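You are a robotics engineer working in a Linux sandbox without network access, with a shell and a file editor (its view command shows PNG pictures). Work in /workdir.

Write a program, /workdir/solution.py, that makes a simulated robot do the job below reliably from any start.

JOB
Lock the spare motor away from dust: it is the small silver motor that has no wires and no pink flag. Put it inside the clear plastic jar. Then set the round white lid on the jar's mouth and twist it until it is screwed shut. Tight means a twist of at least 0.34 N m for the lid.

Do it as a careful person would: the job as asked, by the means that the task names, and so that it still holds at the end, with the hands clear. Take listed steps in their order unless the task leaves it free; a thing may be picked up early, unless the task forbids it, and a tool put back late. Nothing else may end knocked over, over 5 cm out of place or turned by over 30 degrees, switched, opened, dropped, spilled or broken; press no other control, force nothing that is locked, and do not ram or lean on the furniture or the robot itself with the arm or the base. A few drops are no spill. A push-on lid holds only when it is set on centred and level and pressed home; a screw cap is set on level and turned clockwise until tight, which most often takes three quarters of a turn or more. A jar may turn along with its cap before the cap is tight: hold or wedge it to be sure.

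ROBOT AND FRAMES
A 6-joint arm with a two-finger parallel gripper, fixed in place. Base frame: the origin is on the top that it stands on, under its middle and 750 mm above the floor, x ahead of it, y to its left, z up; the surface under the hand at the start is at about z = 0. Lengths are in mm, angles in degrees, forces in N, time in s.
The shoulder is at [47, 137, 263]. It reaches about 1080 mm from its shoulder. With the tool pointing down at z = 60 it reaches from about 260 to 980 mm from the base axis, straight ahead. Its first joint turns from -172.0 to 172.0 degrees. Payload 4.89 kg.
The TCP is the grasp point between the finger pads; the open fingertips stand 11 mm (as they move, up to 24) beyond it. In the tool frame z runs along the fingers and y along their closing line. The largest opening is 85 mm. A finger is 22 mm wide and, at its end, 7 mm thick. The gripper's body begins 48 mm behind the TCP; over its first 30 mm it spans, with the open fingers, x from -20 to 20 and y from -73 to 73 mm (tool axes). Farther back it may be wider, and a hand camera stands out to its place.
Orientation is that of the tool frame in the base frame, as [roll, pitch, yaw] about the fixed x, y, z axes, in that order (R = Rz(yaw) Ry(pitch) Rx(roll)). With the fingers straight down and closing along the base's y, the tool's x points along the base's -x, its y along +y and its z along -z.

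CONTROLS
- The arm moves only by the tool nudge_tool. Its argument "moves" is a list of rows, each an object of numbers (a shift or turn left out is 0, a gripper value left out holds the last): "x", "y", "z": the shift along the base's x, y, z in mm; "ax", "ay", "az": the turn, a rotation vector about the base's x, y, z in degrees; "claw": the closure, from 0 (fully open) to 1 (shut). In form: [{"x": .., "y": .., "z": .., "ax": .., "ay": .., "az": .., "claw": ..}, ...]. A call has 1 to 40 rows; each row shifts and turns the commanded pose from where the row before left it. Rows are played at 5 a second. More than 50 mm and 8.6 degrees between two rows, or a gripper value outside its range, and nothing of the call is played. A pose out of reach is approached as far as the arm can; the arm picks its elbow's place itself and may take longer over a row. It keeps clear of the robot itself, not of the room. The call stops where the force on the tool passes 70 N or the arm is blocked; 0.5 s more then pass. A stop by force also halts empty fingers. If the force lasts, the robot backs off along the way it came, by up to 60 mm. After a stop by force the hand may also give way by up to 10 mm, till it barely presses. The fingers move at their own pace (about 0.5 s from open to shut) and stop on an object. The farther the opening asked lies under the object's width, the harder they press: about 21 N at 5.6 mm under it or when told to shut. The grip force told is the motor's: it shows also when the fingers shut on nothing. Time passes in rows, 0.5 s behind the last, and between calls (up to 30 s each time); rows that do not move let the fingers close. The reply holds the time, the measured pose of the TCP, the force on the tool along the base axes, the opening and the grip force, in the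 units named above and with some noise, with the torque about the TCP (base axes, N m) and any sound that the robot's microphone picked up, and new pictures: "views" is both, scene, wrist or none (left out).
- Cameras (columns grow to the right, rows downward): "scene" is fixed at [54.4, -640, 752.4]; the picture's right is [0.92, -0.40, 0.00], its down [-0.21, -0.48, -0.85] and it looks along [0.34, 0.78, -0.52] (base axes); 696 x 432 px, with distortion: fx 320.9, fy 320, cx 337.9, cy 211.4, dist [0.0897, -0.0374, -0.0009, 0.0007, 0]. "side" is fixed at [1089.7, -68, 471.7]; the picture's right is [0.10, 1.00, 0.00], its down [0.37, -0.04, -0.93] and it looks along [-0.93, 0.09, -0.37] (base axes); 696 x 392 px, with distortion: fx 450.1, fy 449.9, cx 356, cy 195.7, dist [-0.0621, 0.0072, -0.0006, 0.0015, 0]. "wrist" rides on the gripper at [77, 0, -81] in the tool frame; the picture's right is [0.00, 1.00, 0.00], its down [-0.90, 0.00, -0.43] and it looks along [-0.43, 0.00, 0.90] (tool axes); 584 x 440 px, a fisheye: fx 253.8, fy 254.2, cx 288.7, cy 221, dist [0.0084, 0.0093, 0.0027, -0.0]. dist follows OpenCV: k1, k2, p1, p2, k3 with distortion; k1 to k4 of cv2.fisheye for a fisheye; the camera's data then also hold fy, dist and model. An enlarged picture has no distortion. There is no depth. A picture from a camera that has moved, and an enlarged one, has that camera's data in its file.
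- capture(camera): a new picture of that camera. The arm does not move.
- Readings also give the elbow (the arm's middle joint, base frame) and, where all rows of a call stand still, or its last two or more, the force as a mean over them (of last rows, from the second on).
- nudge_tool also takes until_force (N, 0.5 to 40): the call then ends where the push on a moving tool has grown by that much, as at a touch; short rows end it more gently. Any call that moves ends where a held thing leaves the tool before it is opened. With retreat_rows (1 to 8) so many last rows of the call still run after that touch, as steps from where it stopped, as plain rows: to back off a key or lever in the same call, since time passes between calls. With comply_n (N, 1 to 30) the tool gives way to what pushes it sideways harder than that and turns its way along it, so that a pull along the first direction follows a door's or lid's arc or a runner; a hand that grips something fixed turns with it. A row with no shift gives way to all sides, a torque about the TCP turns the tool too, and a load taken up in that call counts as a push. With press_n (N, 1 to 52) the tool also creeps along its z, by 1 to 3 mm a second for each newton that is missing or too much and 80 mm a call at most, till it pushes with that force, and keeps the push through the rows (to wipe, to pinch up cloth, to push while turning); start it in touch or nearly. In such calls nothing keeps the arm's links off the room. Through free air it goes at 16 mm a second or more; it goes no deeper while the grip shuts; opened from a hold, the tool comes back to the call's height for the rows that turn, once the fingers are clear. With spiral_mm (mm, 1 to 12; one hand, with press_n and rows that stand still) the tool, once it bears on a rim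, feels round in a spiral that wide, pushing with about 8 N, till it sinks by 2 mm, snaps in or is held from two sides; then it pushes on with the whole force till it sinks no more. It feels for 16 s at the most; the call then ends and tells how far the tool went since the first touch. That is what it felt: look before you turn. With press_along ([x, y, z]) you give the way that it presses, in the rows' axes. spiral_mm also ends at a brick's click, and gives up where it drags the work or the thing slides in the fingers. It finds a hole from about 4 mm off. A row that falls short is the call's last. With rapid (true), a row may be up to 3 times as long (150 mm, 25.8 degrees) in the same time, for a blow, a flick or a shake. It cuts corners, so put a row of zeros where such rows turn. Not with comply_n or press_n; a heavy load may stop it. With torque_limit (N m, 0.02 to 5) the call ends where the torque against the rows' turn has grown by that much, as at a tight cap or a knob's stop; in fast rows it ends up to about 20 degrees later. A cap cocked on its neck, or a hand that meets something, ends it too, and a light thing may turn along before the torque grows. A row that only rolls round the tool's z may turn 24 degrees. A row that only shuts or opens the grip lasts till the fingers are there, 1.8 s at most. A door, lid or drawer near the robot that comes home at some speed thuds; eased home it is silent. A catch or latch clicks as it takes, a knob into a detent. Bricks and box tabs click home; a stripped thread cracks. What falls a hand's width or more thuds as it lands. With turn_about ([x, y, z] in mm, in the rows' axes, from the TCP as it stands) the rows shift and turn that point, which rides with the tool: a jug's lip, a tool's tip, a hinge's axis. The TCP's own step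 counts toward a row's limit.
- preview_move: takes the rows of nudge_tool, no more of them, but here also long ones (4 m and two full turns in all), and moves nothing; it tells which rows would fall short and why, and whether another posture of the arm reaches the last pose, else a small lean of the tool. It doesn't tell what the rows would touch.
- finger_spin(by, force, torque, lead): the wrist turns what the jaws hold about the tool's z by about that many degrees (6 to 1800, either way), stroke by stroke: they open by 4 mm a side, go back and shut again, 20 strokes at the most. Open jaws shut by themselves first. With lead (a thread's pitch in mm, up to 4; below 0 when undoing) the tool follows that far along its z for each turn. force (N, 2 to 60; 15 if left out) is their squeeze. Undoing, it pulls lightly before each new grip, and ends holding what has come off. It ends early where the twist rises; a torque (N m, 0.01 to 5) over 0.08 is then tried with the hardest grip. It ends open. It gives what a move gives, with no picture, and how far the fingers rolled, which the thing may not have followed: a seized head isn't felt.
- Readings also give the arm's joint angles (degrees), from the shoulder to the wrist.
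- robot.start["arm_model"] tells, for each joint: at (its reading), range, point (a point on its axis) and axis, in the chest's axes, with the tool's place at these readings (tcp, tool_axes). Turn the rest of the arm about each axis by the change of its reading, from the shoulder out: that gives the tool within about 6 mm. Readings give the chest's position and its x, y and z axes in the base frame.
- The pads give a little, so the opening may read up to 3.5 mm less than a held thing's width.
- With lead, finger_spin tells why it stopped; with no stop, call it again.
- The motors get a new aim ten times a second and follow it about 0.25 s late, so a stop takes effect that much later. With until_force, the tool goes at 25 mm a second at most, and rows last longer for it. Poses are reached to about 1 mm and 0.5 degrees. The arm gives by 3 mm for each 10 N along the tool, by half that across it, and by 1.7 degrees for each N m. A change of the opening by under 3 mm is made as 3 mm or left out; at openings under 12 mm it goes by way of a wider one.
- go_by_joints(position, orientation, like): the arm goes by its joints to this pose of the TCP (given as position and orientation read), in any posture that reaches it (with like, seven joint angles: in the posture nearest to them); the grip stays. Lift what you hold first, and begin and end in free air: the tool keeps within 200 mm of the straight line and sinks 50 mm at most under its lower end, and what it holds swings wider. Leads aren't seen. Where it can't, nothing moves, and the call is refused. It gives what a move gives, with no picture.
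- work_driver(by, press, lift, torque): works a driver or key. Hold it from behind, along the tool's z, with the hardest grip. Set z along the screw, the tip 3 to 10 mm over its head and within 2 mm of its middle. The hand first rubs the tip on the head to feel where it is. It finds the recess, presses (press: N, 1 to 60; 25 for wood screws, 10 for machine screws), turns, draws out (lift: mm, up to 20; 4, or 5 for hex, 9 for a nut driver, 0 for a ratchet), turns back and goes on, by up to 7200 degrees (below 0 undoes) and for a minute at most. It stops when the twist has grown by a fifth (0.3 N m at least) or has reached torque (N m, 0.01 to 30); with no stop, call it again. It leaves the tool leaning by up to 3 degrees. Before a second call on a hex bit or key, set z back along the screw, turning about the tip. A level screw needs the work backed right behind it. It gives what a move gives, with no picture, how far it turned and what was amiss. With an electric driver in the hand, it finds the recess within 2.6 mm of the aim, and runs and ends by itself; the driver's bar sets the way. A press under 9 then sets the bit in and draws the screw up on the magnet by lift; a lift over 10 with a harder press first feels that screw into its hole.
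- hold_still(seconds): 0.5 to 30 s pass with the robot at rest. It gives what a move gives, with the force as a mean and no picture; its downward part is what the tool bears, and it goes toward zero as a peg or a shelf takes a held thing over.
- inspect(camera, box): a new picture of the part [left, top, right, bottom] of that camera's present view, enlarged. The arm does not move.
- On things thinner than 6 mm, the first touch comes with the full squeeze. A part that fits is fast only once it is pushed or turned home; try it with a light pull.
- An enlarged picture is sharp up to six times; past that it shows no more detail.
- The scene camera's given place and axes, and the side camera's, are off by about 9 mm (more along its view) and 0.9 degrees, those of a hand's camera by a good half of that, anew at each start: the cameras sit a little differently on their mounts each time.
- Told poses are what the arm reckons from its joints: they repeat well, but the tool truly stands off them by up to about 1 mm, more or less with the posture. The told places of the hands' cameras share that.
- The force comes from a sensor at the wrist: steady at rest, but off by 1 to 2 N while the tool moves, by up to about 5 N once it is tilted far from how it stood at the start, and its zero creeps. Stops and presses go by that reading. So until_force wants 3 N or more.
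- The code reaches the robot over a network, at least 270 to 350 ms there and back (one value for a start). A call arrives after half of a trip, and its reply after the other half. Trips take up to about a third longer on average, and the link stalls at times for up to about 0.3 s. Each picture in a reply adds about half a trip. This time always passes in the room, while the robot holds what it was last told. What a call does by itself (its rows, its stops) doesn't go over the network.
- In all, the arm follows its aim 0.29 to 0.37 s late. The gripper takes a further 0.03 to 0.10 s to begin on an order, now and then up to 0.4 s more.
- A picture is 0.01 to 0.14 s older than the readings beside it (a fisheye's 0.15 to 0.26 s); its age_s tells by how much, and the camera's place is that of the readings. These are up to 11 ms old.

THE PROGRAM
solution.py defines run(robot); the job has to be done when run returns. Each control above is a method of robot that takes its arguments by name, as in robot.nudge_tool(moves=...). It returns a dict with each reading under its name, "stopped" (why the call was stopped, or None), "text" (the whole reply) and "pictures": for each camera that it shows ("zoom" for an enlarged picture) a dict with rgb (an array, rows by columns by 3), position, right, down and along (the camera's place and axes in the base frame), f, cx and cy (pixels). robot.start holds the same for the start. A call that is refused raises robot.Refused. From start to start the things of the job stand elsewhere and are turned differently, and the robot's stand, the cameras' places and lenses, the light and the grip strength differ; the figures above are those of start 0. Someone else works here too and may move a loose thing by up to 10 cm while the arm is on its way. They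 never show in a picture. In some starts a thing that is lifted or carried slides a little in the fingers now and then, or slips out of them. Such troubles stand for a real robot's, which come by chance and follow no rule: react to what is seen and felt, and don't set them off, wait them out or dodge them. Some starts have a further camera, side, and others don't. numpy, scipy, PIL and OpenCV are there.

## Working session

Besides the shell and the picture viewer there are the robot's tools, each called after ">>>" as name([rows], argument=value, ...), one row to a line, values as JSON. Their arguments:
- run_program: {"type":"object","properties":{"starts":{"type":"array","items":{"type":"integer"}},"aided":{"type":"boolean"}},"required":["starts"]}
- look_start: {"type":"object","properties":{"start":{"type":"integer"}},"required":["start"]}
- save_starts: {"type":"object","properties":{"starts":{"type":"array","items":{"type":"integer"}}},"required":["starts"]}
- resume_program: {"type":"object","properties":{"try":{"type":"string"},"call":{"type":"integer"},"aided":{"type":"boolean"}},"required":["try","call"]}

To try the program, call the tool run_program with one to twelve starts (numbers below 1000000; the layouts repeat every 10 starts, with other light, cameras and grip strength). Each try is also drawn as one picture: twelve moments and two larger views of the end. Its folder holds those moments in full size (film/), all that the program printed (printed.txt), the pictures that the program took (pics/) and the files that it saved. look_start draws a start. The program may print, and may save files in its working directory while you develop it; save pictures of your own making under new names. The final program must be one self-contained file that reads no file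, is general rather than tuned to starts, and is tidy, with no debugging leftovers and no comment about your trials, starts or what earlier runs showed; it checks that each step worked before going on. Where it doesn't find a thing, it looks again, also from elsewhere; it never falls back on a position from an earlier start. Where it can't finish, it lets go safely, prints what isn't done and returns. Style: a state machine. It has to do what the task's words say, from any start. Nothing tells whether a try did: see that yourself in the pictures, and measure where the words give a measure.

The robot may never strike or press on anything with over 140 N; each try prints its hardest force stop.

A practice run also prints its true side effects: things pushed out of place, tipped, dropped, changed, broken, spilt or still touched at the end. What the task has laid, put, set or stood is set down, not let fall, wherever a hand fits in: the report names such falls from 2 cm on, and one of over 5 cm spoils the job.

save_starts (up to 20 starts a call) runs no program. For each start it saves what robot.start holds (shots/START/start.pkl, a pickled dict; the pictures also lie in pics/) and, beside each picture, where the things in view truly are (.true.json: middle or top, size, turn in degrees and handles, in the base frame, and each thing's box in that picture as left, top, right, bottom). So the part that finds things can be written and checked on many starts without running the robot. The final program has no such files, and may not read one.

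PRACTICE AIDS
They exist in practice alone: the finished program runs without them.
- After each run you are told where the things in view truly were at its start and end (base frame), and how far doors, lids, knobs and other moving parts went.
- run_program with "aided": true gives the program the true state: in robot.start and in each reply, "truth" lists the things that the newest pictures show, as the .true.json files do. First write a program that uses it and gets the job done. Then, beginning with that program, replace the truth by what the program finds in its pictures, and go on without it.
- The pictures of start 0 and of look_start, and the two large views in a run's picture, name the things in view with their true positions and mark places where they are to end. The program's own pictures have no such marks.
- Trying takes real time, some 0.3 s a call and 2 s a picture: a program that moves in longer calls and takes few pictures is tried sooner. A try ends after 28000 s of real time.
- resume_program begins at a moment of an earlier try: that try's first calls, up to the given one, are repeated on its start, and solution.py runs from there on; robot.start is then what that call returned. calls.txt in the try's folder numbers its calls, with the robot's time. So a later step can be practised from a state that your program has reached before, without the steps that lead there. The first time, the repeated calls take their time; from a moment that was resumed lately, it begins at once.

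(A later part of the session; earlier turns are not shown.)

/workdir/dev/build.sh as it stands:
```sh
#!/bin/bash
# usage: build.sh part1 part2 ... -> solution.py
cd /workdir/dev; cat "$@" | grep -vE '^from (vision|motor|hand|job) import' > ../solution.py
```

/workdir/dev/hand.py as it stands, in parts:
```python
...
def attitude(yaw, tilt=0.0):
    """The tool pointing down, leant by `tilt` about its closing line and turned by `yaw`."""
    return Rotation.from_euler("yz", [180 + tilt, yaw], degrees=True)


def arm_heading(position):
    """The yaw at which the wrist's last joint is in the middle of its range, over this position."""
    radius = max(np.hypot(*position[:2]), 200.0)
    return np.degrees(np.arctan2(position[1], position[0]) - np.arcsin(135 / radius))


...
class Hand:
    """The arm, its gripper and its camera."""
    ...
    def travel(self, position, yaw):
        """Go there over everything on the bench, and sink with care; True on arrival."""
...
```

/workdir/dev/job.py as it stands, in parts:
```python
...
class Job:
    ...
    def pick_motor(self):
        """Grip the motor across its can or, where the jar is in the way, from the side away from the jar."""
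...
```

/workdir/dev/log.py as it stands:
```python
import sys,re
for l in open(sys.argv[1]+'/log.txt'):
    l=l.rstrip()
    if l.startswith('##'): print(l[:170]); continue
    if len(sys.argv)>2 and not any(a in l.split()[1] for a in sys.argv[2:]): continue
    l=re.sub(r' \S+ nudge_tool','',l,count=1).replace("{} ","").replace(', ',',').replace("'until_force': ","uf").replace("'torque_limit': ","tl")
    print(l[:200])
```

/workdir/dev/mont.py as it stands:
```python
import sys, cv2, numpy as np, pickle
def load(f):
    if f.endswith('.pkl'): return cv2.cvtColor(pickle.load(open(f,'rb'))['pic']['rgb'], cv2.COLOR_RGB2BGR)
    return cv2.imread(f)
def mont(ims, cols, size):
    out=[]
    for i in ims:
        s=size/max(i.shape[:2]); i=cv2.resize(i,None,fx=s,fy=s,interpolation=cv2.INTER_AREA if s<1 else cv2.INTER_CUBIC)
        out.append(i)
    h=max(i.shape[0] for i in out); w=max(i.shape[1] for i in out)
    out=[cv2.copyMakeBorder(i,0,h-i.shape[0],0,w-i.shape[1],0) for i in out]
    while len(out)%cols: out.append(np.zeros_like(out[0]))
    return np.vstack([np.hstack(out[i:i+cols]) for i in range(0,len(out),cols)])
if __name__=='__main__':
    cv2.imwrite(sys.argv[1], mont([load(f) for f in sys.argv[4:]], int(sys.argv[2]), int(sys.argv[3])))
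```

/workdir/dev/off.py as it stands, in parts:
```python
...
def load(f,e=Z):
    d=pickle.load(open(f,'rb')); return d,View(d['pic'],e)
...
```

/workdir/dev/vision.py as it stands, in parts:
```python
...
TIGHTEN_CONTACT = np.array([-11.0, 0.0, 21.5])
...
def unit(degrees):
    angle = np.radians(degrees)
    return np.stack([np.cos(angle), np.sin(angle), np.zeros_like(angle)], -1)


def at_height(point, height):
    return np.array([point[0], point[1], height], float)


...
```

>>> run_program(starts=[24,26], aided=true)

```text
start 24: the program ran to its end; ended at 440 s after 278 calls; force stops 0; side effects: none; picture: runs/024_start24/film.png
truly, at the start (base frame, mm): spare motor middle [409.0, 59.0, 8.0], turned -59.0 degrees; parts jar middle [287.0, -205.0, 49.0], turned -3.0 degrees; left pad outer key middle [554.0, -16.0, 25.0], slid to -0.0 (shut 0.0, open 2.0); left pad forward key middle [567.0, -2.0, 25.0], slid to -0.0 (shut 0.0, open 2.0); left pad reverse key middle [569.0, -29.0, 25.0], slid to -0.0 (shut 0.0, open 2.0); left pad inner key middle [582.0, -15.0, 25.0], slid to -0.0 (shut 0.0, open 2.0); remote control lid middle [600.0, -20.0, 20.0], turned to -0.0 degrees (shut 0.0, open 125.0); right pad inner key middle [622.0, -9.0, 25.0], slid to -0.0 (shut 0.0, open 2.0); right pad reverse key middle [635.0, -22.0, 25.0], slid to -0.0 (shut 0.0, open 2.0); right pad forward key middle [633.0, 6.0, 25.0], slid to -0.0 (shut 0.0, open 2.0); right pad outer key middle [647.0, -7.0, 25.0], slid to -0.0 (shut 0.0, open 2.0); lithium cell middle [603.0, -40.0, 9.0], turned 6.0 degrees; remote control middle [601.0, -18.0, 10.0], turned 6.0 degrees; far small motor middle [604.0, 75.0, 8.0], turned -176.0 degrees; far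 gear motor middle [622.0, 86.0, 5.0], turned 176.0 degrees; near small motor middle [667.0, 31.0, 8.0], turned -172.0 degrees
truly, at the end (base frame, mm): spare motor middle [448.0, -143.0, 10.0], turned 154.0 degrees; parts jar middle [287.0, -205.0, 49.0], turned -3.0 degrees; left pad outer key middle [554.0, -16.0, 25.0], slid to -0.0 (shut 0.0, open 2.0); left pad reverse key middle [569.0, -29.0, 25.0], slid to -0.0 (shut 0.0, open 2.0); left pad forward key middle [567.0, -2.0, 25.0], slid to -0.0 (shut 0.0, open 2.0); left pad inner key middle [582.0, -15.0, 25.0], slid to -0.0 (shut 0.0, open 2.0); lithium cell middle [603.0, -40.0, 9.0], turned 6.0 degrees; remote control lid middle [600.0, -20.0, 20.0], turned to -0.0 degrees (shut 0.0, open 125.0); remote control middle [601.0, -18.0, 10.0], turned 6.0 degrees; right pad inner key middle [622.0, -9.0, 25.0], slid to -0.0 (shut 0.0, open 2.0); lid middle [650.0, -210.0, 8.0], turned 0.0 degrees; right pad reverse key middle [635.0, -22.0, 25.0], slid to -0.0 (shut 0.0, open 2.0); right pad forward key middle [633.0, 6.0, 25.0], slid to -0.0 (shut 0.0, open 2.0); right pad outer key middle [647.0, -7.0, 25.0], slid to -0.0 (shut 0.0, open 2.0); far small motor flag middle [604.0, 70.0, 8.0], turned to 0.0 degrees (shut 0.0, open 360.0); far small motor middle [604.0, 75.0, 8.0], turned -176.0 degrees
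truly, parts that move: left pad outer key slides from 0 (shut) to 2 (open) mm: -0 at the start, -0 to -0 on the way, -0 at the end; left pad forward key slides from 0 (shut) to 2 (open) mm: -0 at the start, -0 to -0 on the way, -0 at the end; left pad reverse key slides from 0 (shut) to 2 (open) mm: -0 at the start, -0 to -0 on the way, -0 at the end; left pad inner key slides from 0 (shut) to 2 (open) mm: -0 at the start, -0 to -0 on the way, -0 at the end; remote control lid turns from 0 (shut) to 125 (open) degrees: -0 at the start, -0 to -0 on the way, -0 at the end; right pad inner key slides from 0 (shut) to 2 (open) mm: -0 at the start, -0 to -0 on the way, -0 at the end; right pad reverse key slides from 0 (shut) to 2 (open) mm: -0 at the start, -0 to -0 on the way, -0 at the end; right pad forward key slides from 0 (shut) to 2 (open) mm: -0 at the start, -0 to -0 on the way, -0 at the end
not done: the motor is not in the jar, the lid is not on the jar, the lid is not screwed tight

start 26: the program ran to its end; ended at 523 s after 292 calls; force stops 1, the hardest at 70 N; side effects: none; picture: runs/024_start26/film.png
truly, at the start (base frame, mm): spare motor middle [419.0, -58.0, 8.0], turned 84.0 degrees; parts jar middle [256.0, -213.0, 49.0], turned 57.0 degrees; green and black wire middle [537.0, 130.0, 3.0]; blue and red wire middle [538.0, 129.0, 3.0]; blue and red wire middle [524.0, 96.0, 3.0]; green and black wire middle [523.0, 94.0, 4.0]; far gear motor middle [522.0, 86.0, 5.0], turned 176.0 degrees; far small motor middle [504.0, 75.0, 8.0], turned -176.0 degrees; far small motor flag middle [504.0, 70.0, 8.0], turned to 0.0 degrees (shut 0.0, open 360.0); right pad forward key middle [533.0, 6.0, 25.0], slid to -0.0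 (shut 0.0, open 2.0); right pad outer key middle [547.0, -7.0, 25.0], slid to -0.0 (shut 0.0, open 2.0); near small motor middle [567.0, 31.0, 8.0], turned -172.0 degrees; right pad inner key middle [522.0, -9.0, 25.0], slid to -0.0 (shut 0.0, open 2.0); near gear motor middle [586.0, 37.0, 5.0], turned -154.0 degrees; left pad forward key middle [467.0, -2.0, 25.0], slid to -0.0 (shut 0.0, open 2.0); right pad reverse key middle [535.0, -22.0, 25.0], slid to -0.0 (shut 0.0, open 2.0)
truly, at the end (base frame, mm): spare motor middle [334.0, -25.0, 8.0], turned -70.0 degrees; parts jar middle [256.0, -213.0, 49.0], turned 57.0 degrees; spare motor shaft middle [351.0, -19.0, 8.0], turned to -4.0 degrees (shut 0.0, open 360.0); left pad outer key middle [454.0, -16.0, 25.0], slid to -0.0 (shut 0.0, open 2.0); left pad forward key middle [467.0, -2.0, 25.0], slid to -0.0 (shut 0.0, open 2.0); left pad reverse key middle [469.0, -29.0, 25.0], slid to -0.0 (shut 0.0, open 2.0); left pad inner key middle [482.0, -15.0, 25.0], slid to -0.0 (shut 0.0, open 2.0); remote control lid middle [500.0, -20.0, 20.0], turned to -0.0 degrees (shut 0.0, open 125.0); remote control middle [501.0, -18.0, 10.0], turned 6.0 degrees; lithium cell middle [503.0, -40.0, 9.0], turned 6.0 degrees; right pad inner key middle [522.0, -9.0, 25.0], slid to -0.0 (shut 0.0, open 2.0); bottle cap middle [241.0, 130.0, 10.0], turned 30.0 degrees; right pad reverse key middle [535.0, -22.0, 25.0], slid to -0.0 (shut 0.0, open 2.0); right pad forward key middle [533.0, 6.0, 25.0], slid to -0.0 (shut 0.0, open 2.0); far small motor flag middle [504.0, 70.0, 8.0], turned to 0.0 degrees (shut 0.0, open 360.0); far small motor middle [504.0, 75.0, 8.0], turned -176.0 degrees
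truly, parts that move: far small motor flag turns from 0 (shut) to 360 (open) degrees: 0 at the start, 0 to 0 on the way, 0 at the end; right pad forward key slides from 0 (shut) to 2 (open) mm: -0 at the start, -0 to -0 on the way, -0 at the end; right pad outer key slides from 0 (shut) to 2 (open) mm: -0 at the start, -0 to -0 on the way, -0 at the end; right pad inner key slides from 0 (shut) to 2 (open) mm: -0 at the start, -0 to -0 on the way, -0 at the end; left pad forward key slides from 0 (shut) to 2 (open) mm: -0 at the start, -0 to -0 on the way, -0 at the end; right pad reverse key slides from 0 (shut) to 2 (open) mm: -0 at the start, -0 to -0 on the way, -0 at the end; left pad reverse key slides from 0 (shut) to 2 (open) mm: -0 at the start, -0 to -0 on the way, -0 at the end; left pad inner key slides from 0 (shut) to 2 (open) mm: -0 at the start, -0 to -0 on the way, -0 at the end
not done: the motor is not in the jar, the lid is not on the jar, the lid is not screwed tight
```

```bash
cd /workdir; for s in 24 26; do grep '^##' runs/024_start$s/log.txt | sed "s/## state: //; s/'name': 'spare motor', //; s/## //" | tr '\n' ';' | sed 's/dropped/\ndropped/g' | cut -c1-330; echo; done
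```

```text
calibrate;find things;pick motor;pick motor;put motor;
dropped {'centre': [529.0, -199.0, 8.0], 'size': [20.0, 29.0, 15.0], 'yaw': -121.0, 'tilt': 180, 'foot_top_z': [0.0, 15.0]};pick motor;put motor;
dropped {'centre': [454.0, -200.0, 8.0], 'size': [20.0, 29.0, 15.0], 'yaw': 59.0, 'tilt': 0, 'foot_top_z': [0.0, 15.0]};pick motor;put motor;
dropped {'centre': [495.0, -170.0, 8.0], 'size': [20.0, 29.0, 15.0], 'yaw': -46.0, 'tilt': 180, 'foot_top_z': [0.0, 15.0]};pick motor;put motor;
dropped {'centre': [448.0, -143.0, 10.0], 'size': [20.0, 29.0, 15.0], 'yaw': 154.0, 'tilt': 123, 'foot_top_z': [-2.0, 23.0]};pick motor;pick motor;pick motor;pick motor;pick motor;pick motor;pick motor;pick motor;pick motor;give up;not done: the motor is not in the jar, the lid is not on the jar, the lid is not screwed tight;FIN

calibrate;find things;pick motor;pick motor;put motor;
dropped {'centre': [524.0, -205.0, 8.0], 'size': [20.0, 29.0, 15.0], 'yaw': 45.0, 'tilt': 180, 'foot_top_z': [0.0, 15.0]};pick motor;put motor;
dropped {'centre': [395.0, -143.0, 8.0], 'size': [20.0, 29.0, 15.0], 'yaw': -82.0, 'tilt': 0, 'foot_top_z': [0.0, 15.0]};pick motor;put motor;
dropped {'centre': [474.0, -144.0, 10.0], 'size': [20.0, 29.0, 15.0], 'yaw': -111.0, 'tilt': 79, 'foot_top_z': [-1.0, 21.0]};pick motor;put motor;
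dropped {'centre': [509.0, -167.0, 8.0], 'size': [20.0, 29.0, 15.0], 'yaw': -24.0, 'tilt': 180, 'foot_top_z': [0.0, 15.0]};pick motor;put motor;
dropped {'centre': [479.0, -240.0, 8.0], 'size': [20.0, 29.0, 15.0], 'yaw': -89.0, 'tilt': 0, 'foot_top_z': [0.0, 15.0]};pick motor;put motor;
dropped {'centre': [479.0, -259.0, 8.0], 'size': [20.0, 29.0, 15.0], 'yaw': -102.0, 'tilt': 0, 'foot_top_z': [0.0, 15.0]};pick motor;put motor;
dropped {'centre': [453.0, -200.0, 8.0], 'size': [20.0, 29.0, 15.0], 'yaw': -71.0, 'tilt': 0, 'foot_top_z': [0.0, 15.0]};pick motor;put motor;
dropped {'centre': [338.0, -31.0, 8.0], 'size': [20.0, 29.0, 15.0], 'yaw': -71.0, 'tilt': 0, 'foot_top_z': [0.0, 15.0]};pick motor;pick motor;pick motor;pick motor;pick motor;give up;not done: the motor is not in the jar, the lid is not on the jar, the lid is not screwed tight;FINAL [256.0, -213.0, 49.0] 57.0 [610.0, -237.0, 8.0
```

```bash
cd /workdir; python dev/log.py runs/024_start24 | awk '/dropped/{n++} n==4' | head -24 | cut -c1-190; echo; python dev/log.py runs/024_start26 | awk '/dropped/{n++} n==8' | head -42 | cut -c1-190; grep -n '70\|passed' runs/024_start26/log.txt | grep stopped | grep -v asked | cut -c1-260
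```

```text
## dropped {'name': 'spare motor', 'centre': [448.0, -143.0, 10.0], 'size': [20.0, 29.0, 15.0], 'yaw': 154.0, 'tilt': 123, 'foot_top_z': [-2.0, 23.0]}
## state: pick motor
128 6 t 219.0 p [469.6,-49.1,379.9] o [-179.9,-0.4,-179.6] F [0.4,-0.1,-0.4] Tz 0.0 w 42.9 0.1 j6 -26.0
129 2 t 220.3 p [470.8,-49.7,379.7] o [-179.9,0.1,179.8] F [-0.4,-0.3,-0.4] Tz 0.0 w 42.9 0.1 j6 -25.6
132 8 t 224.2 p [514.7,-187.1,150.9] o [179.8,0.1,145.9] F [-0.7,0.2,0.1] Tz 0.0 w 42.9 0.0 j6 -4.1
133 2 t 225.5 p [514.8,-187.0,150.1] o [179.8,0.1,145.9] F [-0.7,0.4,0.4] Tz -0.01 w 42.4 0.0 j6 -4.2
135 2 t 227.8 p [514.8,-187.1,150.1] o [179.8,0.1,145.9] F [-0.7,0.3,0.1] Tz 0.0 w 36.5 0.1 j6 -4.2
136 12 t 231.2 p [451.1,-140.1,149.3] o [-179.9,-0.1,59.9] F [-0.2,-0.3,0.2] Tz 0.0 w 36.5 0.0 j6 81.5
137 17 {uf8} t 235.5 p [451.4,-142.3,65.0] o [-179.9,-0.1,60.0] F [-0.4,0.1,0.1] Tz 0.01 w 36.5 0.1 j6 81.2
138 1 t 236.6 p [451.4,-142.2,65.0] o [-179.9,-0.1,60.0] F [-0.4,0.0,0.2] Tz 0.0 w 36.5 0.0 j6 81.2
## state: pick motor
143 4 t 241.1 p [451.0,-141.9,150.0] o [-179.9,-0.1,60.0] F [-0.2,-0.2,0.1] Tz -0.01 w 36.7 0.1 j6 81.2
144 9 t 243.9 p [353.8,-264.9,149.6] o [179.8,0.0,125.3] F [0.2,0.0,0.1] Tz -0.02 w 36.5 0.1 j6 -7.2
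145 2 t 245.2 p [355.1,-264.0,149.7] o [179.8,0.0,125.7] F [0.0,-0.1,-0.1] Tz -0.02 w 36.5 0.0 j6 -7.4
149 5 t 249.2 p [515.1,-183.6,150.6] o [-179.9,-0.1,146.0] F [-0.4,-0.2,0.2] Tz -0.01 w 36.5 0.1 j6 -3.8
150 2 t 250.5 p [514.6,-184.9,149.5] o [-180.0,-0.1,146.0] F [-0.1,0.3,0.1] Tz -0.01 w 36.5 0.0 j6 -3.9
152 2 t 252.6 p [514.6,-184.8,149.5] o [-180.0,-0.1,146.0] F [-0.3,0.1,0.1] Tz -0.01 w 36.5 0.0 j6 -3.9
153 12 t 255.9 p [451.3,-140.8,149.7] o [-179.9,0.1,60.0] F [0.3,0.1,-0.3] Tz -0.01 w 36.7 0.0 j6 81.4
154 17 {uf8} t 260.3 p [451.0,-141.3,64.7] o [-179.8,0.1,60.1] F [-0.1,-0.3,0.6] Tz 0.0 w 36.5 0.0 j6 81.3
155 1 t 261.4 p [450.9,-141.3,64.7] o [-179.8,0.1,60.1] F [-0.2,-0.4,0.5] Tz 0.0 w 36.5 0.1 j6 81.3
## state: pick motor
160 4 t 266.0 p [451.1,-140.9,149.8] o [179.9,0.1,59.6] F [-0.1,0.4,-0.3] Tz -0.02 w 36.7 0.0 j6 81.8
161 9 t 268.7 p [352.8,-264.1,150.0] o [-180.0,0.0,125.7] F [0.1,0.2,-0.1] Tz -0.01 w 36.5 0.1 j6 -7.6
162 2 t 270.0 p [354.2,-264.1,150.1] o [-179.9,-0.1,125.2] F [0.1,0.6,0.3] Tz -0.01 w 36.5 0.1 j6 -6.8

## dropped {'name': 'spare motor', 'centre': [338.0, -31.0, 8.0], 'size': [20.0, 29.0, 15.0], 'yaw': -71.0, 'tilt': 0, 'foot_top_z': [0.0, 15.0]}
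## state: pick motor
224 7 t 400.9 p [469.9,-49.4,380.3] o [179.8,0.5,179.8] F [0.0,0.0,0.2] Tz 0.0 w 42.8 0.0 j6 -25.8
225 2 t 402.3 p [470.7,-50.3,380.0] o [179.8,-0.4,179.9] F [-0.1,-0.7,0.1] Tz -0.02 w 42.8 0.1 j6 -25.8
228 7 t 406.2 p [407.1,-67.9,150.4] o [180.0,0.3,151.6] F [-0.1,-0.2,0.4] Tz 0.01 w 42.8 0.0 j6 -4.9
229 2 t 407.6 p [408.1,-67.2,149.3] o [-179.6,-0.3,151.6] F [0.0,-0.5,0.2] Tz -0.01 w 42.8 0.0 j6 -4.5
231 2 t 409.9 p [408.7,-67.8,149.4] o [-179.6,-0.3,151.6] F [0.3,-0.4,0.1] Tz -0.01 w 36.0 0.0 j6 -4.5
232 7 t 412.3 p [340.4,-31.4,149.1] o [179.7,0.3,-159.9] F [0.0,-0.3,-0.2] Tz 0.01 w 36.0 0.1 j6 -55.3
233 17 {uf8} t 416.8 p [340.4,-31.0,66.8] o [180.0,0.4,-159.9] F [-0.2,-0.2,0.5] Tz -0.01 w 36.0 0.0 j6 -55.0
234 1 t 417.9 p [340.4,-30.9,66.9] o [-179.9,0.4,-159.9] F [0.1,-0.4,0.3] Tz -0.01 w 36.0 0.0 j6 -55.0
236 10 {uf4.0} t 421.8 p [341.3,-29.8,36.9] o [-179.9,0.4,-159.9] F [-0.2,-0.1,0.3] Tz 0.02 w 36.0 0.0 j6 -54.6
237 2 t 423.3 p [341.9,-29.8,39.1] o [-180.0,0.3,-159.9] F [0.6,-1.0,-0.2] Tz 0.02 w 0.0 28.0 j6 -54.6 stopped in row 2: the force on the tool passed its limit at 70 N (the readings are from
238 2 t 424.9 p [341.7,-29.6,39.1] o [-180.0,0.3,-159.9] F [-0.1,-0.5,0.1] Tz -0.01 w 36.0 0.0 j6 -54.6
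239 5 t 426.9 p [341.3,-29.4,150.5] o [-179.8,0.5,-159.9] F [0.0,-0.7,-0.3] Tz -0.01 w 36.0 0.2 j6 -54.6
## state: pick motor
240 7 t 429.2 p [407.9,-68.1,149.5] o [-179.9,-0.2,151.6] F [-0.7,-0.4,-0.2] Tz 0.01 w 36.0 0.1 j6 -4.7
241 2 t 430.6 p [407.8,-68.1,149.5] o [-179.9,-0.2,151.6] F [-0.7,-0.1,-0.1] Tz 0.01 w 36.0 0.0 j6 -4.8
242 pick_motor TRUTH {'spare motor': ([334.0,-25.0,8.0],-70.0,0)}
243 2 t 433.0 p [401.8,-61.6,150.7] o [179.8,0.5,151.6] F [0.1,-0.5,0.0] Tz 0.0 w 36.0 0.1 j6 -4.7
244 2 t 434.4 p [403.2,-61.4,149.5] o [-179.9,-0.2,152.1] F [-0.1,-0.3,0.0] Tz 0.0 w 36.0 0.0 j6 -4.8
246 2 t 436.8 p [403.2,-61.5,149.6] o [-179.9,-0.2,152.1] F [0.1,-0.3,0.1] Tz 0.01 w 36.0 0.1 j6 -4.8
247 7 t 439.2 p [335.6,-25.2,149.5] o [179.7,0.3,-160.0] F [0.0,-0.7,0.1] Tz 0.0 w 36.0 0.0 j6 -54.5
248 17 {uf8} t 443.6 p [335.7,-24.7,64.9] o [-179.7,-0.1,-160.1] F [-0.2,-0.4,0.6] Tz 0.01 w 36.0 0.0 j6 -53.8
249 1 t 444.8 p [335.7,-24.8,65.0] o [-179.7,-0.1,-160.1] F [-0.3,-0.6,0.5] Tz 0.01 w 36.0 0.0 j6 -53.8
251 10 {uf4.0} t 447.3 p [336.1,-24.9,60.0] o [-179.7,-0.1,-160.1] F [0.0,-0.7,0.1] Tz 0.01 w 36.0 0.1 j6 -53.8
252 2 t 448.9 p [336.1,-24.9,60.0] o [-179.7,-0.1,-160.1] F [-0.4,-0.3,0.6] Tz 0.01 w 0.0 30.6 j6 -53.8
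253 2 t 450.4 p [336.1,-24.9,60.0] o [-179.7,-0.1,-160.1] F [-0.4,-0.3,0.2] Tz 0.01 w 36.0 0.2 j6 -53.8
254 5 t 452.6 p [335.4,-24.6,150.0] o [180.0,-0.1,-160.1] F [-0.1,-0.1,-0.2] Tz -0.01 w 36.0 0.2 j6 -53.9
## state: pick motor
255 7 t 455.0 p [404.0,-61.7,149.7] o [179.8,0.3,151.9] F [-0.5,-0.2,-0.1] Tz 0.0 w 36.0 0.1 j6 -4.7
256 2 t 456.4 p [403.3,-60.6,149.4] o [-179.7,0.1,152.0] F [-0.2,-0.4,0.2] Tz 0.01 w 36.0 0.2 j6 -4.4
258 2 t 458.8 p [403.3,-60.7,149.5] o [-179.7,0.1,151.9] F [-0.3,-0.2,0.0] Tz 0.0 w 36.0 0.1 j6 -4.4
259 7 t 461.2 p [335.8,-26.1,149.9] o [-179.9,-0.3,-159.6] F [-0.2,-0.5,0.2] Tz -0.01 w 36.0 0.0 j6 -54.4
260 17 {uf8} t 465.6 p [335.5,-24.0,65.0] o [179.8,0.1,-159.7] F [-0.1,-0.5,0.4] Tz -0.01 w 36.0 0.0 j6 -54.5
261 1 t 466.9 p [335.6,-24.1,65.1] o [179.8,0.1,-159.7] F [-0.3,-0.1,0.4] Tz 0.0 w 36.0 0.1 j6 -54.5
263 10 {uf4.0} t 469.8 p [335.7,-24.2,51.0] o [179.8,0.1,-159.7] F [-0.3,-0.2,0.1] Tz 0.0 w 36.0 0.0 j6 -54.4
264 2 t 471.5 p [335.8,-24.2,51.0] o [179.8,0.1,-159.7] F [-0.5,-0.2,0.1] Tz 0.01 w 0.0 30.5 j6 -54.4
265 2 t 473.1 p [335.7,-24.2,51.0] o [179.8,0.1,-159.7] F [0.0,-0.1,0.5] Tz 0.0 w 36.0 0.1 j6 -54.4
266 5 t 475.2 p [336.3,-24.4,150.0] o [179.8,0.1,-159.7] F [-0.6,-0.2,0.2] Tz -0.01 w 36.0 0.0 j6 -54.5
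## state: pick motor
267 7 t 477.6 p [403.9,-61.6,150.3] o [179.9,-0.3,151.9] F [-0.6,0.1,0.2] Tz 0.0 w 36.0 0.0 j6 -4.7
268 2 t 479.1 p [403.1,-60.9,150.3] o [-179.9,0.2,152.0] F [-0.1,-0.5,0.4] Tz 0.01 w 36.0 0.1 j6 -4.6
215:237 pick_motor nudge_tool 2 {} t 423.3 p [341.9, -29.8, 39.1] o [-180.0, 0.3, -159.9] F [0.6, -1.0, -0.2] Tz 0.02 w 0.0 28.0 j6 -54.6 stopped in row 2: the force on the tool passed its limit at 70 N (the readings are from after the stop); the commanded pos
```

```bash
cd /workdir; cat > solution.py <<'E'
def run(robot):
    rows=[{'z':-3.7}]*10
    print(robot.preview_move(moves=rows)['text'])
    for i in range(3):
        r=robot.nudge_tool(moves=rows[:max(1,int((robot.hold_still(seconds=0.5)['position'][2]-28)/3.7))],until_force=4)
        print(r['text']); print(r['stopped'], [k for k in r])
E
```

```text
(no output)
```

>>> resume_program(try="024_start26", call=250)

```text
start 26: the program ran to its end; ended at 454 s after 7 calls; force stops 1, the hardest at 70 N; side effects: none; picture: runs/025_start26/film.png
truly, at the start (base frame, mm): spare motor middle [419.0, -58.0, 8.0], turned 84.0 degrees; parts jar middle [256.0, -213.0, 49.0], turned 57.0 degrees; green and black wire middle [537.0, 130.0, 3.0]; blue and red wire middle [538.0, 129.0, 3.0]; blue and red wire middle [524.0, 96.0, 3.0]; green and black wire middle [523.0, 94.0, 4.0]; far gear motor middle [522.0, 86.0, 5.0], turned 176.0 degrees; far small motor middle [504.0, 75.0, 8.0], turned -176.0 degrees; far small motor flag middle [504.0, 70.0, 8.0], turned to 0.0 degrees (shut 0.0, open 360.0); right pad forward key middle [533.0, 6.0, 25.0], slid to -0.0 (shut 0.0, open 2.0); right pad outer key middle [547.0, -7.0, 25.0], slid to -0.0 (shut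 0.0, open 2.0); near small motor middle [567.0, 31.0, 8.0], turned -172.0 degrees; right pad inner key middle [522.0, -9.0, 25.0], slid to -0.0 (shut 0.0, open 2.0); near gear motor middle [586.0, 37.0, 5.0], turned -154.0 degrees; left pad forward key middle [467.0, -2.0, 25.0], slid to -0.0 (shut 0.0, open 2.0); right pad reverse key middle [535.0, -22.0, 25.0], slid to -0.0 (shut 0.0, open 2.0)
truly, at the end (base frame, mm): spare motor middle [334.0, -25.0, 8.0], turned -70.0 degrees; parts jar middle [256.0, -213.0, 49.0], turned 57.0 degrees; spare motor shaft middle [351.0, -19.0, 8.0], turned to -4.0 degrees (shut 0.0, open 360.0); left pad outer key middle [454.0, -16.0, 25.0], slid to -0.0 (shut 0.0, open 2.0); left pad forward key middle [467.0, -2.0, 25.0], slid to -0.0 (shut 0.0, open 2.0); left pad reverse key middle [469.0, -29.0, 25.0], slid to -0.0 (shut 0.0, open 2.0); left pad inner key middle [482.0, -15.0, 25.0], slid to -0.0 (shut 0.0, open 2.0); remote control lid middle [500.0, -20.0, 20.0], turned to -0.0 degrees (shut 0.0, open 125.0); remote control middle [501.0, -18.0, 10.0], turned 6.0 degrees; lithium cell middle [503.0, -40.0, 9.0], turned 6.0 degrees; bottle cap middle [241.0, 130.0, 10.0], turned 30.0 degrees; right pad inner key middle [522.0, -9.0, 25.0], slid to -0.0 (shut 0.0, open 2.0); far small motor flag middle [504.0, 70.0, 8.0], turned to 0.0 degrees (shut 0.0, open 360.0); far small motor middle [504.0, 75.0, 8.0], turned -176.0 degrees; right pad reverse key middle [535.0, -22.0, 25.0], slid to -0.0 (shut 0.0, open 2.0); right pad forward key middle [533.0, 6.0, 25.0], slid to -0.0 (shut 0.0, open 2.0)
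truly, parts that move: far small motor flag turns from 0 (shut) to 360 (open) degrees: 0 at the start, 0 to 0 on the way, 0 at the end; right pad forward key slides from 0 (shut) to 2 (open) mm: -0 at the start, -0 to -0 on the way, -0 at the end; right pad outer key slides from 0 (shut) to 2 (open) mm: -0 at the start, -0 to -0 on the way, -0 at the end; right pad inner key slides from 0 (shut) to 2 (open) mm: -0 at the start, -0 to -0 on the way, -0 at the end; left pad forward key slides from 0 (shut) to 2 (open) mm: -0 at the start, -0 to -0 on the way, -0 at the end; right pad reverse key slides from 0 (shut) to 2 (open) mm: -0 at the start, -0 to -0 on the way, -0 at the end; left pad reverse key slides from 0 (shut) to 2 (open) mm: -0 at the start, -0 to -0 on the way, -0 at the end; left pad inner key slides from 0 (shut) to 2 (open) mm: -0 at the start, -0 to -0 on the way, -0 at the end
force: 0.1
joint angles: [-33.9, 7.3, 0.0, 159.7, 167.2, 90.3, -53.8]
elbow: [109.0, -24.1, 685.0]
out of reach, approached as far as the arm can: row 2 (row 2: the arm would meet the robot's body; short by 3.0 mm and 0.0 degrees)
joints allow a turn about the tool's z of: [220.0, -120.0]
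chest position: [-0.2, 0.0, 263.1]
chest axes: [[1.0, 0.0, 0.0], [0.0, 1.0, 0.0], [0.0, 0.0, 1.0]]
stops so far: 1, the hardest at 70 N
None ['stopped', 'text', 'time', 'position', 'orientation', 'contact_force', 'wrist_torque', 'opening', 'grip_force', 'joint angles', 'elbow', 'out of reach, approached as far as the arm can', "joints allow a turn about the tool's z of", 'chest position', 'chest axes', 'stops so far', 'pictures']
time: 451.1
position: [335.8, -25.0, 61.0]
orientation: [-179.7, -0.1, -160.1]
contact_force: [-0.3, -0.6, 0.3]
wrist_torque: [0.08, -0.03, 0.0]
opening: 36.0
grip_force: 0.0
joint angles: [-33.9, 7.3, 0.0, 159.7, 167.2, 90.3, -53.8]
elbow: [109.0, -24.1, 685.0]
out of reach, approached as far as the arm can: row 1 (row 1: the arm would meet the robot's body; short by 4.0 mm and 0.0 degrees)
joints allow a turn about the tool's z of: [220.0, -120.0]
chest position: [-0.2, 0.0, 263.1]
chest axes: [[1.0, 0.0, 0.0], [0.0, 1.0, 0.0], [0.0, 0.0, 1.0]]
stops so far: 1, the hardest at 70 N
None ['stopped', 'text', 'time', 'position', 'orientation', 'contact_force', 'wrist_torque', 'opening', 'grip_force', 'joint angles', 'elbow', 'out of reach, approached as far as the arm can', "joints allow a turn about the tool's z of", 'chest position', 'chest axes', 'stops so far', 'pictures']
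time: 453.6
position: [335.8, -25.0, 61.0]
orientation: [-179.7, -0.1, -160.1]
contact_force: [-0.5, -0.4, 0.5]
wrist_torque: [0.06, -0.06, 0.0]
opening: 36.0
grip_force: 0.1
joint angles: [-33.9, 7.3, 0.0, 159.7, 167.2, 90.3, -53.8]
elbow: [109.0, -24.1, 685.0]
out of reach, approached as far as the arm can: row 1 (row 1: the arm would meet the robot's body; short by 4.0 mm and 0.0 degrees)
joints allow a turn about the tool's z of: [220.0, -120.0]
chest position: [-0.2, 0.0, 263.1]
chest axes: [[1.0, 0.0, 0.0], [0.0, 1.0, 0.0], [0.0, 0.0, 1.0]]
stops so far: 1, the hardest at 70 N
None ['stopped', 'text', 'time', 'position', 'orientation', 'contact_force', 'wrist_torque', 'opening', 'grip_force', 'joint angles', 'elbow', 'out of reach, approached as far as the arm can', "joints allow a turn about the tool's z of", 'chest position', 'chest axes', 'stops so far', 'pictures']
```

```bash
cd /workdir; cat runs/025_start26/printed.txt | grep -v 'chest\|torque\|grip_f\|^opening' | cut -c1-400
```

```text
would fall short: row 2, 3, 4, 5, 6, 7, 8, 9, 10 (row 2: the arm would meet the robot's body; short by 3.0 mm and 0.0 degrees; no clear posture reaches the last pose from here; it does with the tool turned by [-14.0, 6.0, 0.0] degrees about the base axes)
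time: 448.5
position: [335.8, -25.0, 60.9]
orientation: [-179.7, -0.1, -160.1]
contact_force: [-0.3, -0.3, 0.3]
joint angles: [-33.9, 7.3, 0.0, 159.7, 167.2, 90.3, -53.8]
elbow: [109.0, -24.1, 685.0]
out of reach, approached as far as the arm can: row 2 (row 2: the arm would meet the robot's body; short by 3.0 mm and 0.0 degrees)
joints allow a turn about the tool's z of: [220.0, -120.0]
stops so far: 1, the hardest at 70 N
time: 451.1
position: [335.8, -25.0, 61.0]
orientation: [-179.7, -0.1, -160.1]
contact_force: [-0.3, -0.6, 0.3]
joint angles: [-33.9, 7.3, 0.0, 159.7, 167.2, 90.3, -53.8]
elbow: [109.0, -24.1, 685.0]
out of reach, approached as far as the arm can: row 1 (row 1: the arm would meet the robot's body; short by 4.0 mm and 0.0 degrees)
joints allow a turn about the tool's z of: [220.0, -120.0]
stops so far: 1, the hardest at 70 N
time: 453.6
position: [335.8, -25.0, 61.0]
orientation: [-179.7, -0.1, -160.1]
contact_force: [-0.5, -0.4, 0.5]
joint angles: [-33.9, 7.3, 0.0, 159.7, 167.2, 90.3, -53.8]
elbow: [109.0, -24.1, 685.0]
out of reach, approached as far as the arm can: row 1 (row 1: the arm would meet the robot's body; short by 4.0 mm and 0.0 degrees)
joints allow a turn about the tool's z of: [220.0, -120.0]
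stops so far: 1, the hardest at 70 N
```

```bash
cd /workdir; cat > dev/reach.py <<'E'

def run(robot):
    hand = Hand(robot)
    hand.travel(np.array([420., -100, 150]), -30)
    shown = [0]
    def ok(p, yaw, tilt=0.0):
        rows, before, pos = [], hand.rotation, hand.position
        n = int(abs(yaw - hand.yaw) / 60) + 1
        for k in range(1, n + 1):
            after = attitude(hand.yaw + (yaw - hand.yaw) * k / n, tilt * k / n)
            sh = (at_height(p, 150) - pos) / n
            rows.append(dict(zip(("x", "y", "z", "ax", "ay", "az"), map(float, [*sh, *(after * before.inv()).as_rotvec(degrees=True)]))))
            before = after
        rows.append({"z": float(p[2] - 150)})
        r = robot.preview_move(moves=rows)
        if shown[0] < 1:
            shown[0] += 1; print(r)
        return "would fall short" not in r or r["would fall short"] in (None, "none", "no row")
    for az in (20, -5, -35, -60):
        for r in (240, 280, 320, 360):
            p = r * unit(az)
            h = arm_heading(p)
            s = ''
            for z in (20, 28, 78, 106):
                s += ' z%d ' % z + ''.join('.' if ok(at_height(p, z), h + t) else 'X' for t in (-160, -120, -80, -40, 0, 40, 80, 120, 160))
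            s += ' tilt ' + ''.join('.' if ok(at_height(p, 101.5) - attitude(h + t, 76).apply(TIGHTEN_CONTACT), h + t, 76) else 'X' for t in (25, -25))
            print(az, r, s)
E
dev/build.sh vision.py hand.py reach.py
```

```text
(no output)
```

>>> resume_program(try="024_start26", call=1)

```text
start 26: the program crashed; ended at 1 s after 0 calls; force stops 0; side effects: none; picture: runs/026_start26/film.png
truly, at the start (base frame, mm): spare motor middle [419.0, -58.0, 8.0], turned 84.0 degrees; parts jar middle [256.0, -213.0, 49.0], turned 57.0 degrees; green and black wire middle [537.0, 130.0, 3.0]; blue and red wire middle [538.0, 129.0, 3.0]; blue and red wire middle [524.0, 96.0, 3.0]; green and black wire middle [523.0, 94.0, 4.0]; far gear motor middle [522.0, 86.0, 5.0], turned 176.0 degrees; far small motor middle [504.0, 75.0, 8.0], turned -176.0 degrees; far small motor flag middle [504.0, 70.0, 8.0], turned to 0.0 degrees (shut 0.0, open 360.0); right pad forward key middle [533.0, 6.0, 25.0], slid to -0.0 (shut 0.0, open 2.0); right pad outer key middle [547.0, -7.0, 25.0], slid to -0.0 (shut 0.0, open 2.0); near small motor middle [567.0, 31.0, 8.0], turned -172.0 degrees; right pad inner key middle [522.0, -9.0, 25.0], slid to -0.0 (shut 0.0, open 2.0); near gear motor middle [586.0, 37.0, 5.0], turned -154.0 degrees; left pad forward key middle [467.0, -2.0, 25.0], slid to -0.0 (shut 0.0, open 2.0); right pad reverse key middle [535.0, -22.0, 25.0], slid to -0.0 (shut 0.0, open 2.0)
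truly, at the end (base frame, mm): spare motor middle [419.0, -58.0, 8.0], turned 84.0 degrees; parts jar middle [256.0, -213.0, 49.0], turned 57.0 degrees; green and black wire middle [537.0, 130.0, 3.0]; blue and red wire middle [538.0, 129.0, 3.0]; blue and red wire middle [524.0, 96.0, 3.0]; green and black wire middle [523.0, 94.0, 4.0]; far gear motor middle [522.0, 86.0, 5.0], turned 176.0 degrees; far small motor middle [504.0, 75.0, 8.0], turned -176.0 degrees; far small motor flag middle [504.0, 70.0, 8.0], turned to 0.0 degrees (shut 0.0, open 360.0); right pad forward key middle [533.0, 6.0, 25.0], slid to -0.0 (shut 0.0, open 2.0); right pad outer key middle [547.0, -7.0, 25.0], slid to -0.0 (shut 0.0, open 2.0); near small motor middle [567.0, 31.0, 8.0], turned -172.0 degrees; right pad inner key middle [522.0, -9.0, 25.0], slid to -0.0 (shut 0.0, open 2.0); near gear motor middle [586.0, 37.0, 5.0], turned -154.0 degrees; left pad forward key middle [467.0, -2.0, 25.0], slid to -0.0 (shut 0.0, open 2.0); right pad reverse key middle [535.0, -22.0, 25.0], slid to -0.0 (shut 0.0, open 2.0)
truly, parts that move: far small motor flag turns from 0 (shut) to 360 (open) degrees: 0 at the start, 0 to 0 on the way, 0 at the end; right pad forward key slides from 0 (shut) to 2 (open) mm: -0 at the start, -0 to -0 on the way, -0 at the end; right pad outer key slides from 0 (shut) to 2 (open) mm: -0 at the start, -0 to -0 on the way, -0 at the end; right pad inner key slides from 0 (shut) to 2 (open) mm: -0 at the start, -0 to -0 on the way, -0 at the end; left pad forward key slides from 0 (shut) to 2 (open) mm: -0 at the start, -0 to -0 on the way, -0 at the end; right pad reverse key slides from 0 (shut) to 2 (open) mm: -0 at the start, -0 to -0 on the way, -0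 at the end
Traceback (most recent call last):
  File "solution.py", line 465, in run
    hand = Hand(robot)
  File "solution.py", line 355, in __init__
    self.lens = dict(robot.start["pictures"]["wrist"])
                     ~~~~~~~~~~~~~~~~~~~~~~~^^^^^^^^^
KeyError: 'wrist'
```

```bash
cd /workdir; sed -i 's/^    hand = Hand(robot)/    robot.start["pictures"] = robot.capture(camera="wrist")["pictures"]; hand = Hand(robot)/' dev/reach.py; dev/build.sh vision.py hand.py reach.py
```

```text
(no output)
```

>>> resume_program(try="023_start25", call=1)

```text
start 25: the program ran to its end; ended at 218 s after 611 calls; force stops 0; side effects: none; picture: runs/027_start25/film.png
truly, at the start (base frame, mm): spare motor middle [486.0, 54.0, 8.0], turned -19.0 degrees; parts jar middle [369.0, -205.0, 49.0], turned -147.0 degrees
truly, at the end (base frame, mm): spare motor middle [486.0, 54.0, 8.0], turned -19.0 degrees; parts jar middle [369.0, -205.0, 49.0], turned -147.0 degrees; left pad outer key middle [554.0, -16.0, 25.0], slid to -0.0 (shut 0.0, open 2.0); left pad reverse key middle [569.0, -29.0, 25.0], slid to -0.0 (shut 0.0, open 2.0); left pad forward key middle [567.0, -2.0, 25.0], slid to -0.0 (shut 0.0, open 2.0); left pad inner key middle [582.0, -15.0, 25.0], slid to -0.0 (shut 0.0, open 2.0); remote control lid middle [600.0, -20.0, 20.0], turned to -0.0 degrees (shut 0.0, open 125.0); lithium cell middle [603.0, -40.0, 9.0], turned 6.0 degrees; remote control middle [601.0, -18.0, 10.0], turned 6.0 degrees; right pad inner key middle [622.0, -9.0, 25.0], slid to -0.0 (shut 0.0, open 2.0); right pad reverse key middle [635.0, -22.0, 25.0], slid to -0.0 (shut 0.0, open 2.0); right pad forward key middle [633.0, 6.0, 25.0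], slid to -0.0 (shut 0.0, open 2.0); right pad outer key middle [647.0, -7.0, 25.0], slid to -0.0 (shut 0.0, open 2.0); bottle cap middle [341.0, 130.0, 10.0], turned 30.0 degrees; far small motor flag middle [604.0, 70.0, 8.0], turned to 0.0 degrees (shut 0.0, open 360.0); far small motor middle [604.0, 75.0, 8.0], turned -176.0 degrees
truly, parts that move: left pad outer key slides from 0 (shut) to 2 (open) mm: -0 at the start, -0 to -0 on the way, -0 at the end; left pad reverse key slides from 0 (shut) to 2 (open) mm: -0 at the start, -0 to -0 on the way, -0 at the end; left pad forward key slides from 0 (shut) to 2 (open) mm: -0 at the start, -0 to -0 on the way, -0 at the end; left pad inner key slides from 0 (shut) to 2 (open) mm: -0 at the start, -0 to -0 on the way, -0 at the end; remote control lid turns from 0 (shut) to 125 (open) degrees: -0 at the start, -0 to -0 on the way, -0 at the end; right pad inner key slides from 0 (shut) to 2 (open) mm: -0 at the start, -0 to -0 on the way, -0 at the end; right pad reverse key slides from 0 (shut) to 2 (open) mm: -0 at the start, -0 to -0 on the way, -0 at the end; right pad forward key slides from 0 (shut) to 2 (open) mm: -0 at the start, -0 to -0 on the way, -0 at the end
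{'stopped': None, 'text': "would fall short: row 3, 4 (row 3: the arm would meet the robot's body; short by 82.0 mm and 44.0 degrees; no clear posture reaches the last pose from here; it does with the tool turned by [-15.0, -2.0, 0.0] degrees about the base axes)", 'would fall short': "row 3, 4 (row 3: the arm would meet the robot's body; short by 82.0 mm and 44.0 degrees; no clear posture reaches the last pose from here; it does with the tool turned by [-15.0, -2.0, 0.0] degrees about the base axes)", 'pictures': {}}
20 240  z20 XXXXXXXXX z28 XXXXXXXXX z78 XXXXXXXXX z106 XXXXXXXXX tilt ..
20 280  z20 XXXXXXXXX z28 XXXXXXXXX z78 XXXXXXXXX z106 XXXXXXXXX tilt ..
20 320  z20 XXXXXXXXX z28 XXXXXXXXX z78 XXXXXXXXX z106 ......... tilt ..
20 360  z20 ......... z28 ......... z78 ......... z106 ......... tilt ..
-5 240  z20 XXXXXXXXX z28 XXXXXXXXX z78 XXXXXXXXX z106 XXXXXXXXX tilt ..
-5 280  z20 XXXXXXXXX z28 XXXXXXXXX z78 XXXXXXXXX z106 XXXXXXXXX tilt ..
-5 320  z20 XXXXXXXXX z28 XXXXXXXXX z78 XXXXXXXXX z106 X...XXXXX tilt ..
-5 360  z20 ......... z28 ......... z78 ......... z106 ......... tilt ..
-35 240  z20 XXXXXXXXX z28 XXXXXXXXX z78 XXXXXXXXX z106 XXXXXXXXX tilt ..
-35 280  z20 XXXXXXXXX z28 XXXXXXXXX z78 XXXXXXXXX z106 XXXXXXXXX tilt ..
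-35 320  z20 XXXXXXXXX z28 XXXXXXXXX z78 ......... z106 ......... tilt ..
-35 360  z20 ......... z28 ......... z78 ......... z106 ......... tilt ..
-60 240  z20 XXXXXXXXX z28 XXXXXXXXX z78 XXXXXXXXX z106 XXXXXXXXX tilt .X
-60 280  z20 XXXXXXXXX z28 XXXXXXXXX z78 XXXXXXXXX z106 XXXXXXXXX tilt ..
-60 320  z20 ..X....X. z28 ..X....X. z78 ......... z106 ......... tilt ..
-60 360  z20 ......... z28 ......... z78 ......... z106 ......... tilt ..
```

```bash
cd /workdir; cat > dev/moved.py <<'E'
import glob,pickle,numpy as np,sys
for d in sorted(glob.glob('runs/*_start*')):
    if d[5:8]<(sys.argv[1] if len(sys.argv)>1 else '000'): continue
    prev={}
    for f in sorted(glob.glob(d+'/d*.pkl')):
        try: x=pickle.load(open(f,'rb')); T=x['truth']; gf=x['last']['grip_force']
        except Exception: continue
        for n in ('parts jar','spare motor','lid'):
            if n in T:
                c=np.array(T[n]['centre'])
                if n in prev and abs(c[2]-prev[n][2])<2 and c[2]<(60 if 'jar' in n else 9) and np.linalg.norm(c-prev[n])>15 and not (d[5:8]=='024' and 'motor' in n):
                    print(d[5:],f.split('/')[-1][:-4],n,prev[n][:2],'->',c[:2],'r %.0f->%.0f d %.0f'%(np.hypot(*prev[n][:2]),np.hypot(*c[:2]),np.linalg.norm(c-prev[n])))
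                prev[n]=c
E
python dev/moved.py
```

```text
015_start2 d012_m2 spare motor [479. 185.] -> [415. 191.] r 513->457 d 64
015_start4 d006_jar1 parts jar [ 287. -205.] -> [ 260. -280.] r 353->382 d 80
016_start11 d025_ring parts jar [ 462. -311.] -> [ 394. -294.] r 557->492 d 70
016_start5 d025_ring parts jar [ 369. -205.] -> [ 321. -119.] r 422->342 d 98
016_start6 d025_ring parts jar [ 256. -213.] -> [ 348. -187.] r 333->395 d 96
018_start2 d032_pick_motor spare motor [479. 185.] -> [402. 158.] r 513->432 d 82
018_start3 d157_check_motor parts jar [430.   0.] -> [401.  16.] r 430->401 d 33
018_start3 d158_check_motor parts jar [401.  16.] -> [388.  24.] r 401->389 d 15
018_start4 d030_pick_motor spare motor [409.  59.] -> [362.  19.] r 413->362 d 62
018_start5 d032_pick_motor spare motor [486.  54.] -> [409.  33.] r 489->410 d 80
018_start8 d029_pick_motor spare motor [536. -90.] -> [482. -88.] r 544->490 d 54
019_start1 d032_pick_motor spare motor [456.  73.] -> [400.  72.] r 462->406 d 56
019_start6 d042_check_motor parts jar [ 256. -213.] -> [ 326. -244.] r 333->407 d 77
022_start4 d036_pick_motor spare motor [409.  59.] -> [483.  12.] r 413->483 d 88
022_start6 d071_pick_lid lid [ 550. -210.] -> [ 567. -183.] r 589->596 d 32
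023_start25 d036_pick_motor spare motor [486.  54.] -> [414.  85.] r 489->423 d 78
023_start27 d075_pick_lid lid [ 650. -210.] -> [ 692. -137.] r 683->705 d 84
024_start26 d058_put_motor lid [ 550. -210.] -> [ 610. -237.] r 589->654 d 66
```

```bash
cd /workdir; ls runs/024_start24/d1[34]*; python dev/mont.py /tmp/m.png 4 380 runs/024_start24/d131* runs/024_start24/d134* runs/024_start24/d139* runs/024_start24/d140* runs/024_start24/d141* runs/024_start24/d142* $(python - <<'E'
import glob,pickle
fs=[f for f in sorted(glob.glob('runs/024_start26/d*pick_motor.pkl')) if pickle.load(open(f,'rb'))['truth']['spare motor']['tilt']==79]
print(*fs[-2:])
E
)
```

```text
runs/024_start24/d130_pick_motor.pkl
runs/024_start24/d131_pick_motor.pkl
runs/024_start24/d134_pick_motor.pkl
runs/024_start24/d139_pick_motor.pkl
runs/024_start24/d140_pick_motor.pkl
runs/024_start24/d141_pick_motor.pkl
runs/024_start24/d142_pick_motor.pkl
runs/024_start24/d146_pick_motor.pkl
runs/024_start24/d147_pick_motor.pkl
runs/024_start24/d148_pick_motor.pkl
```

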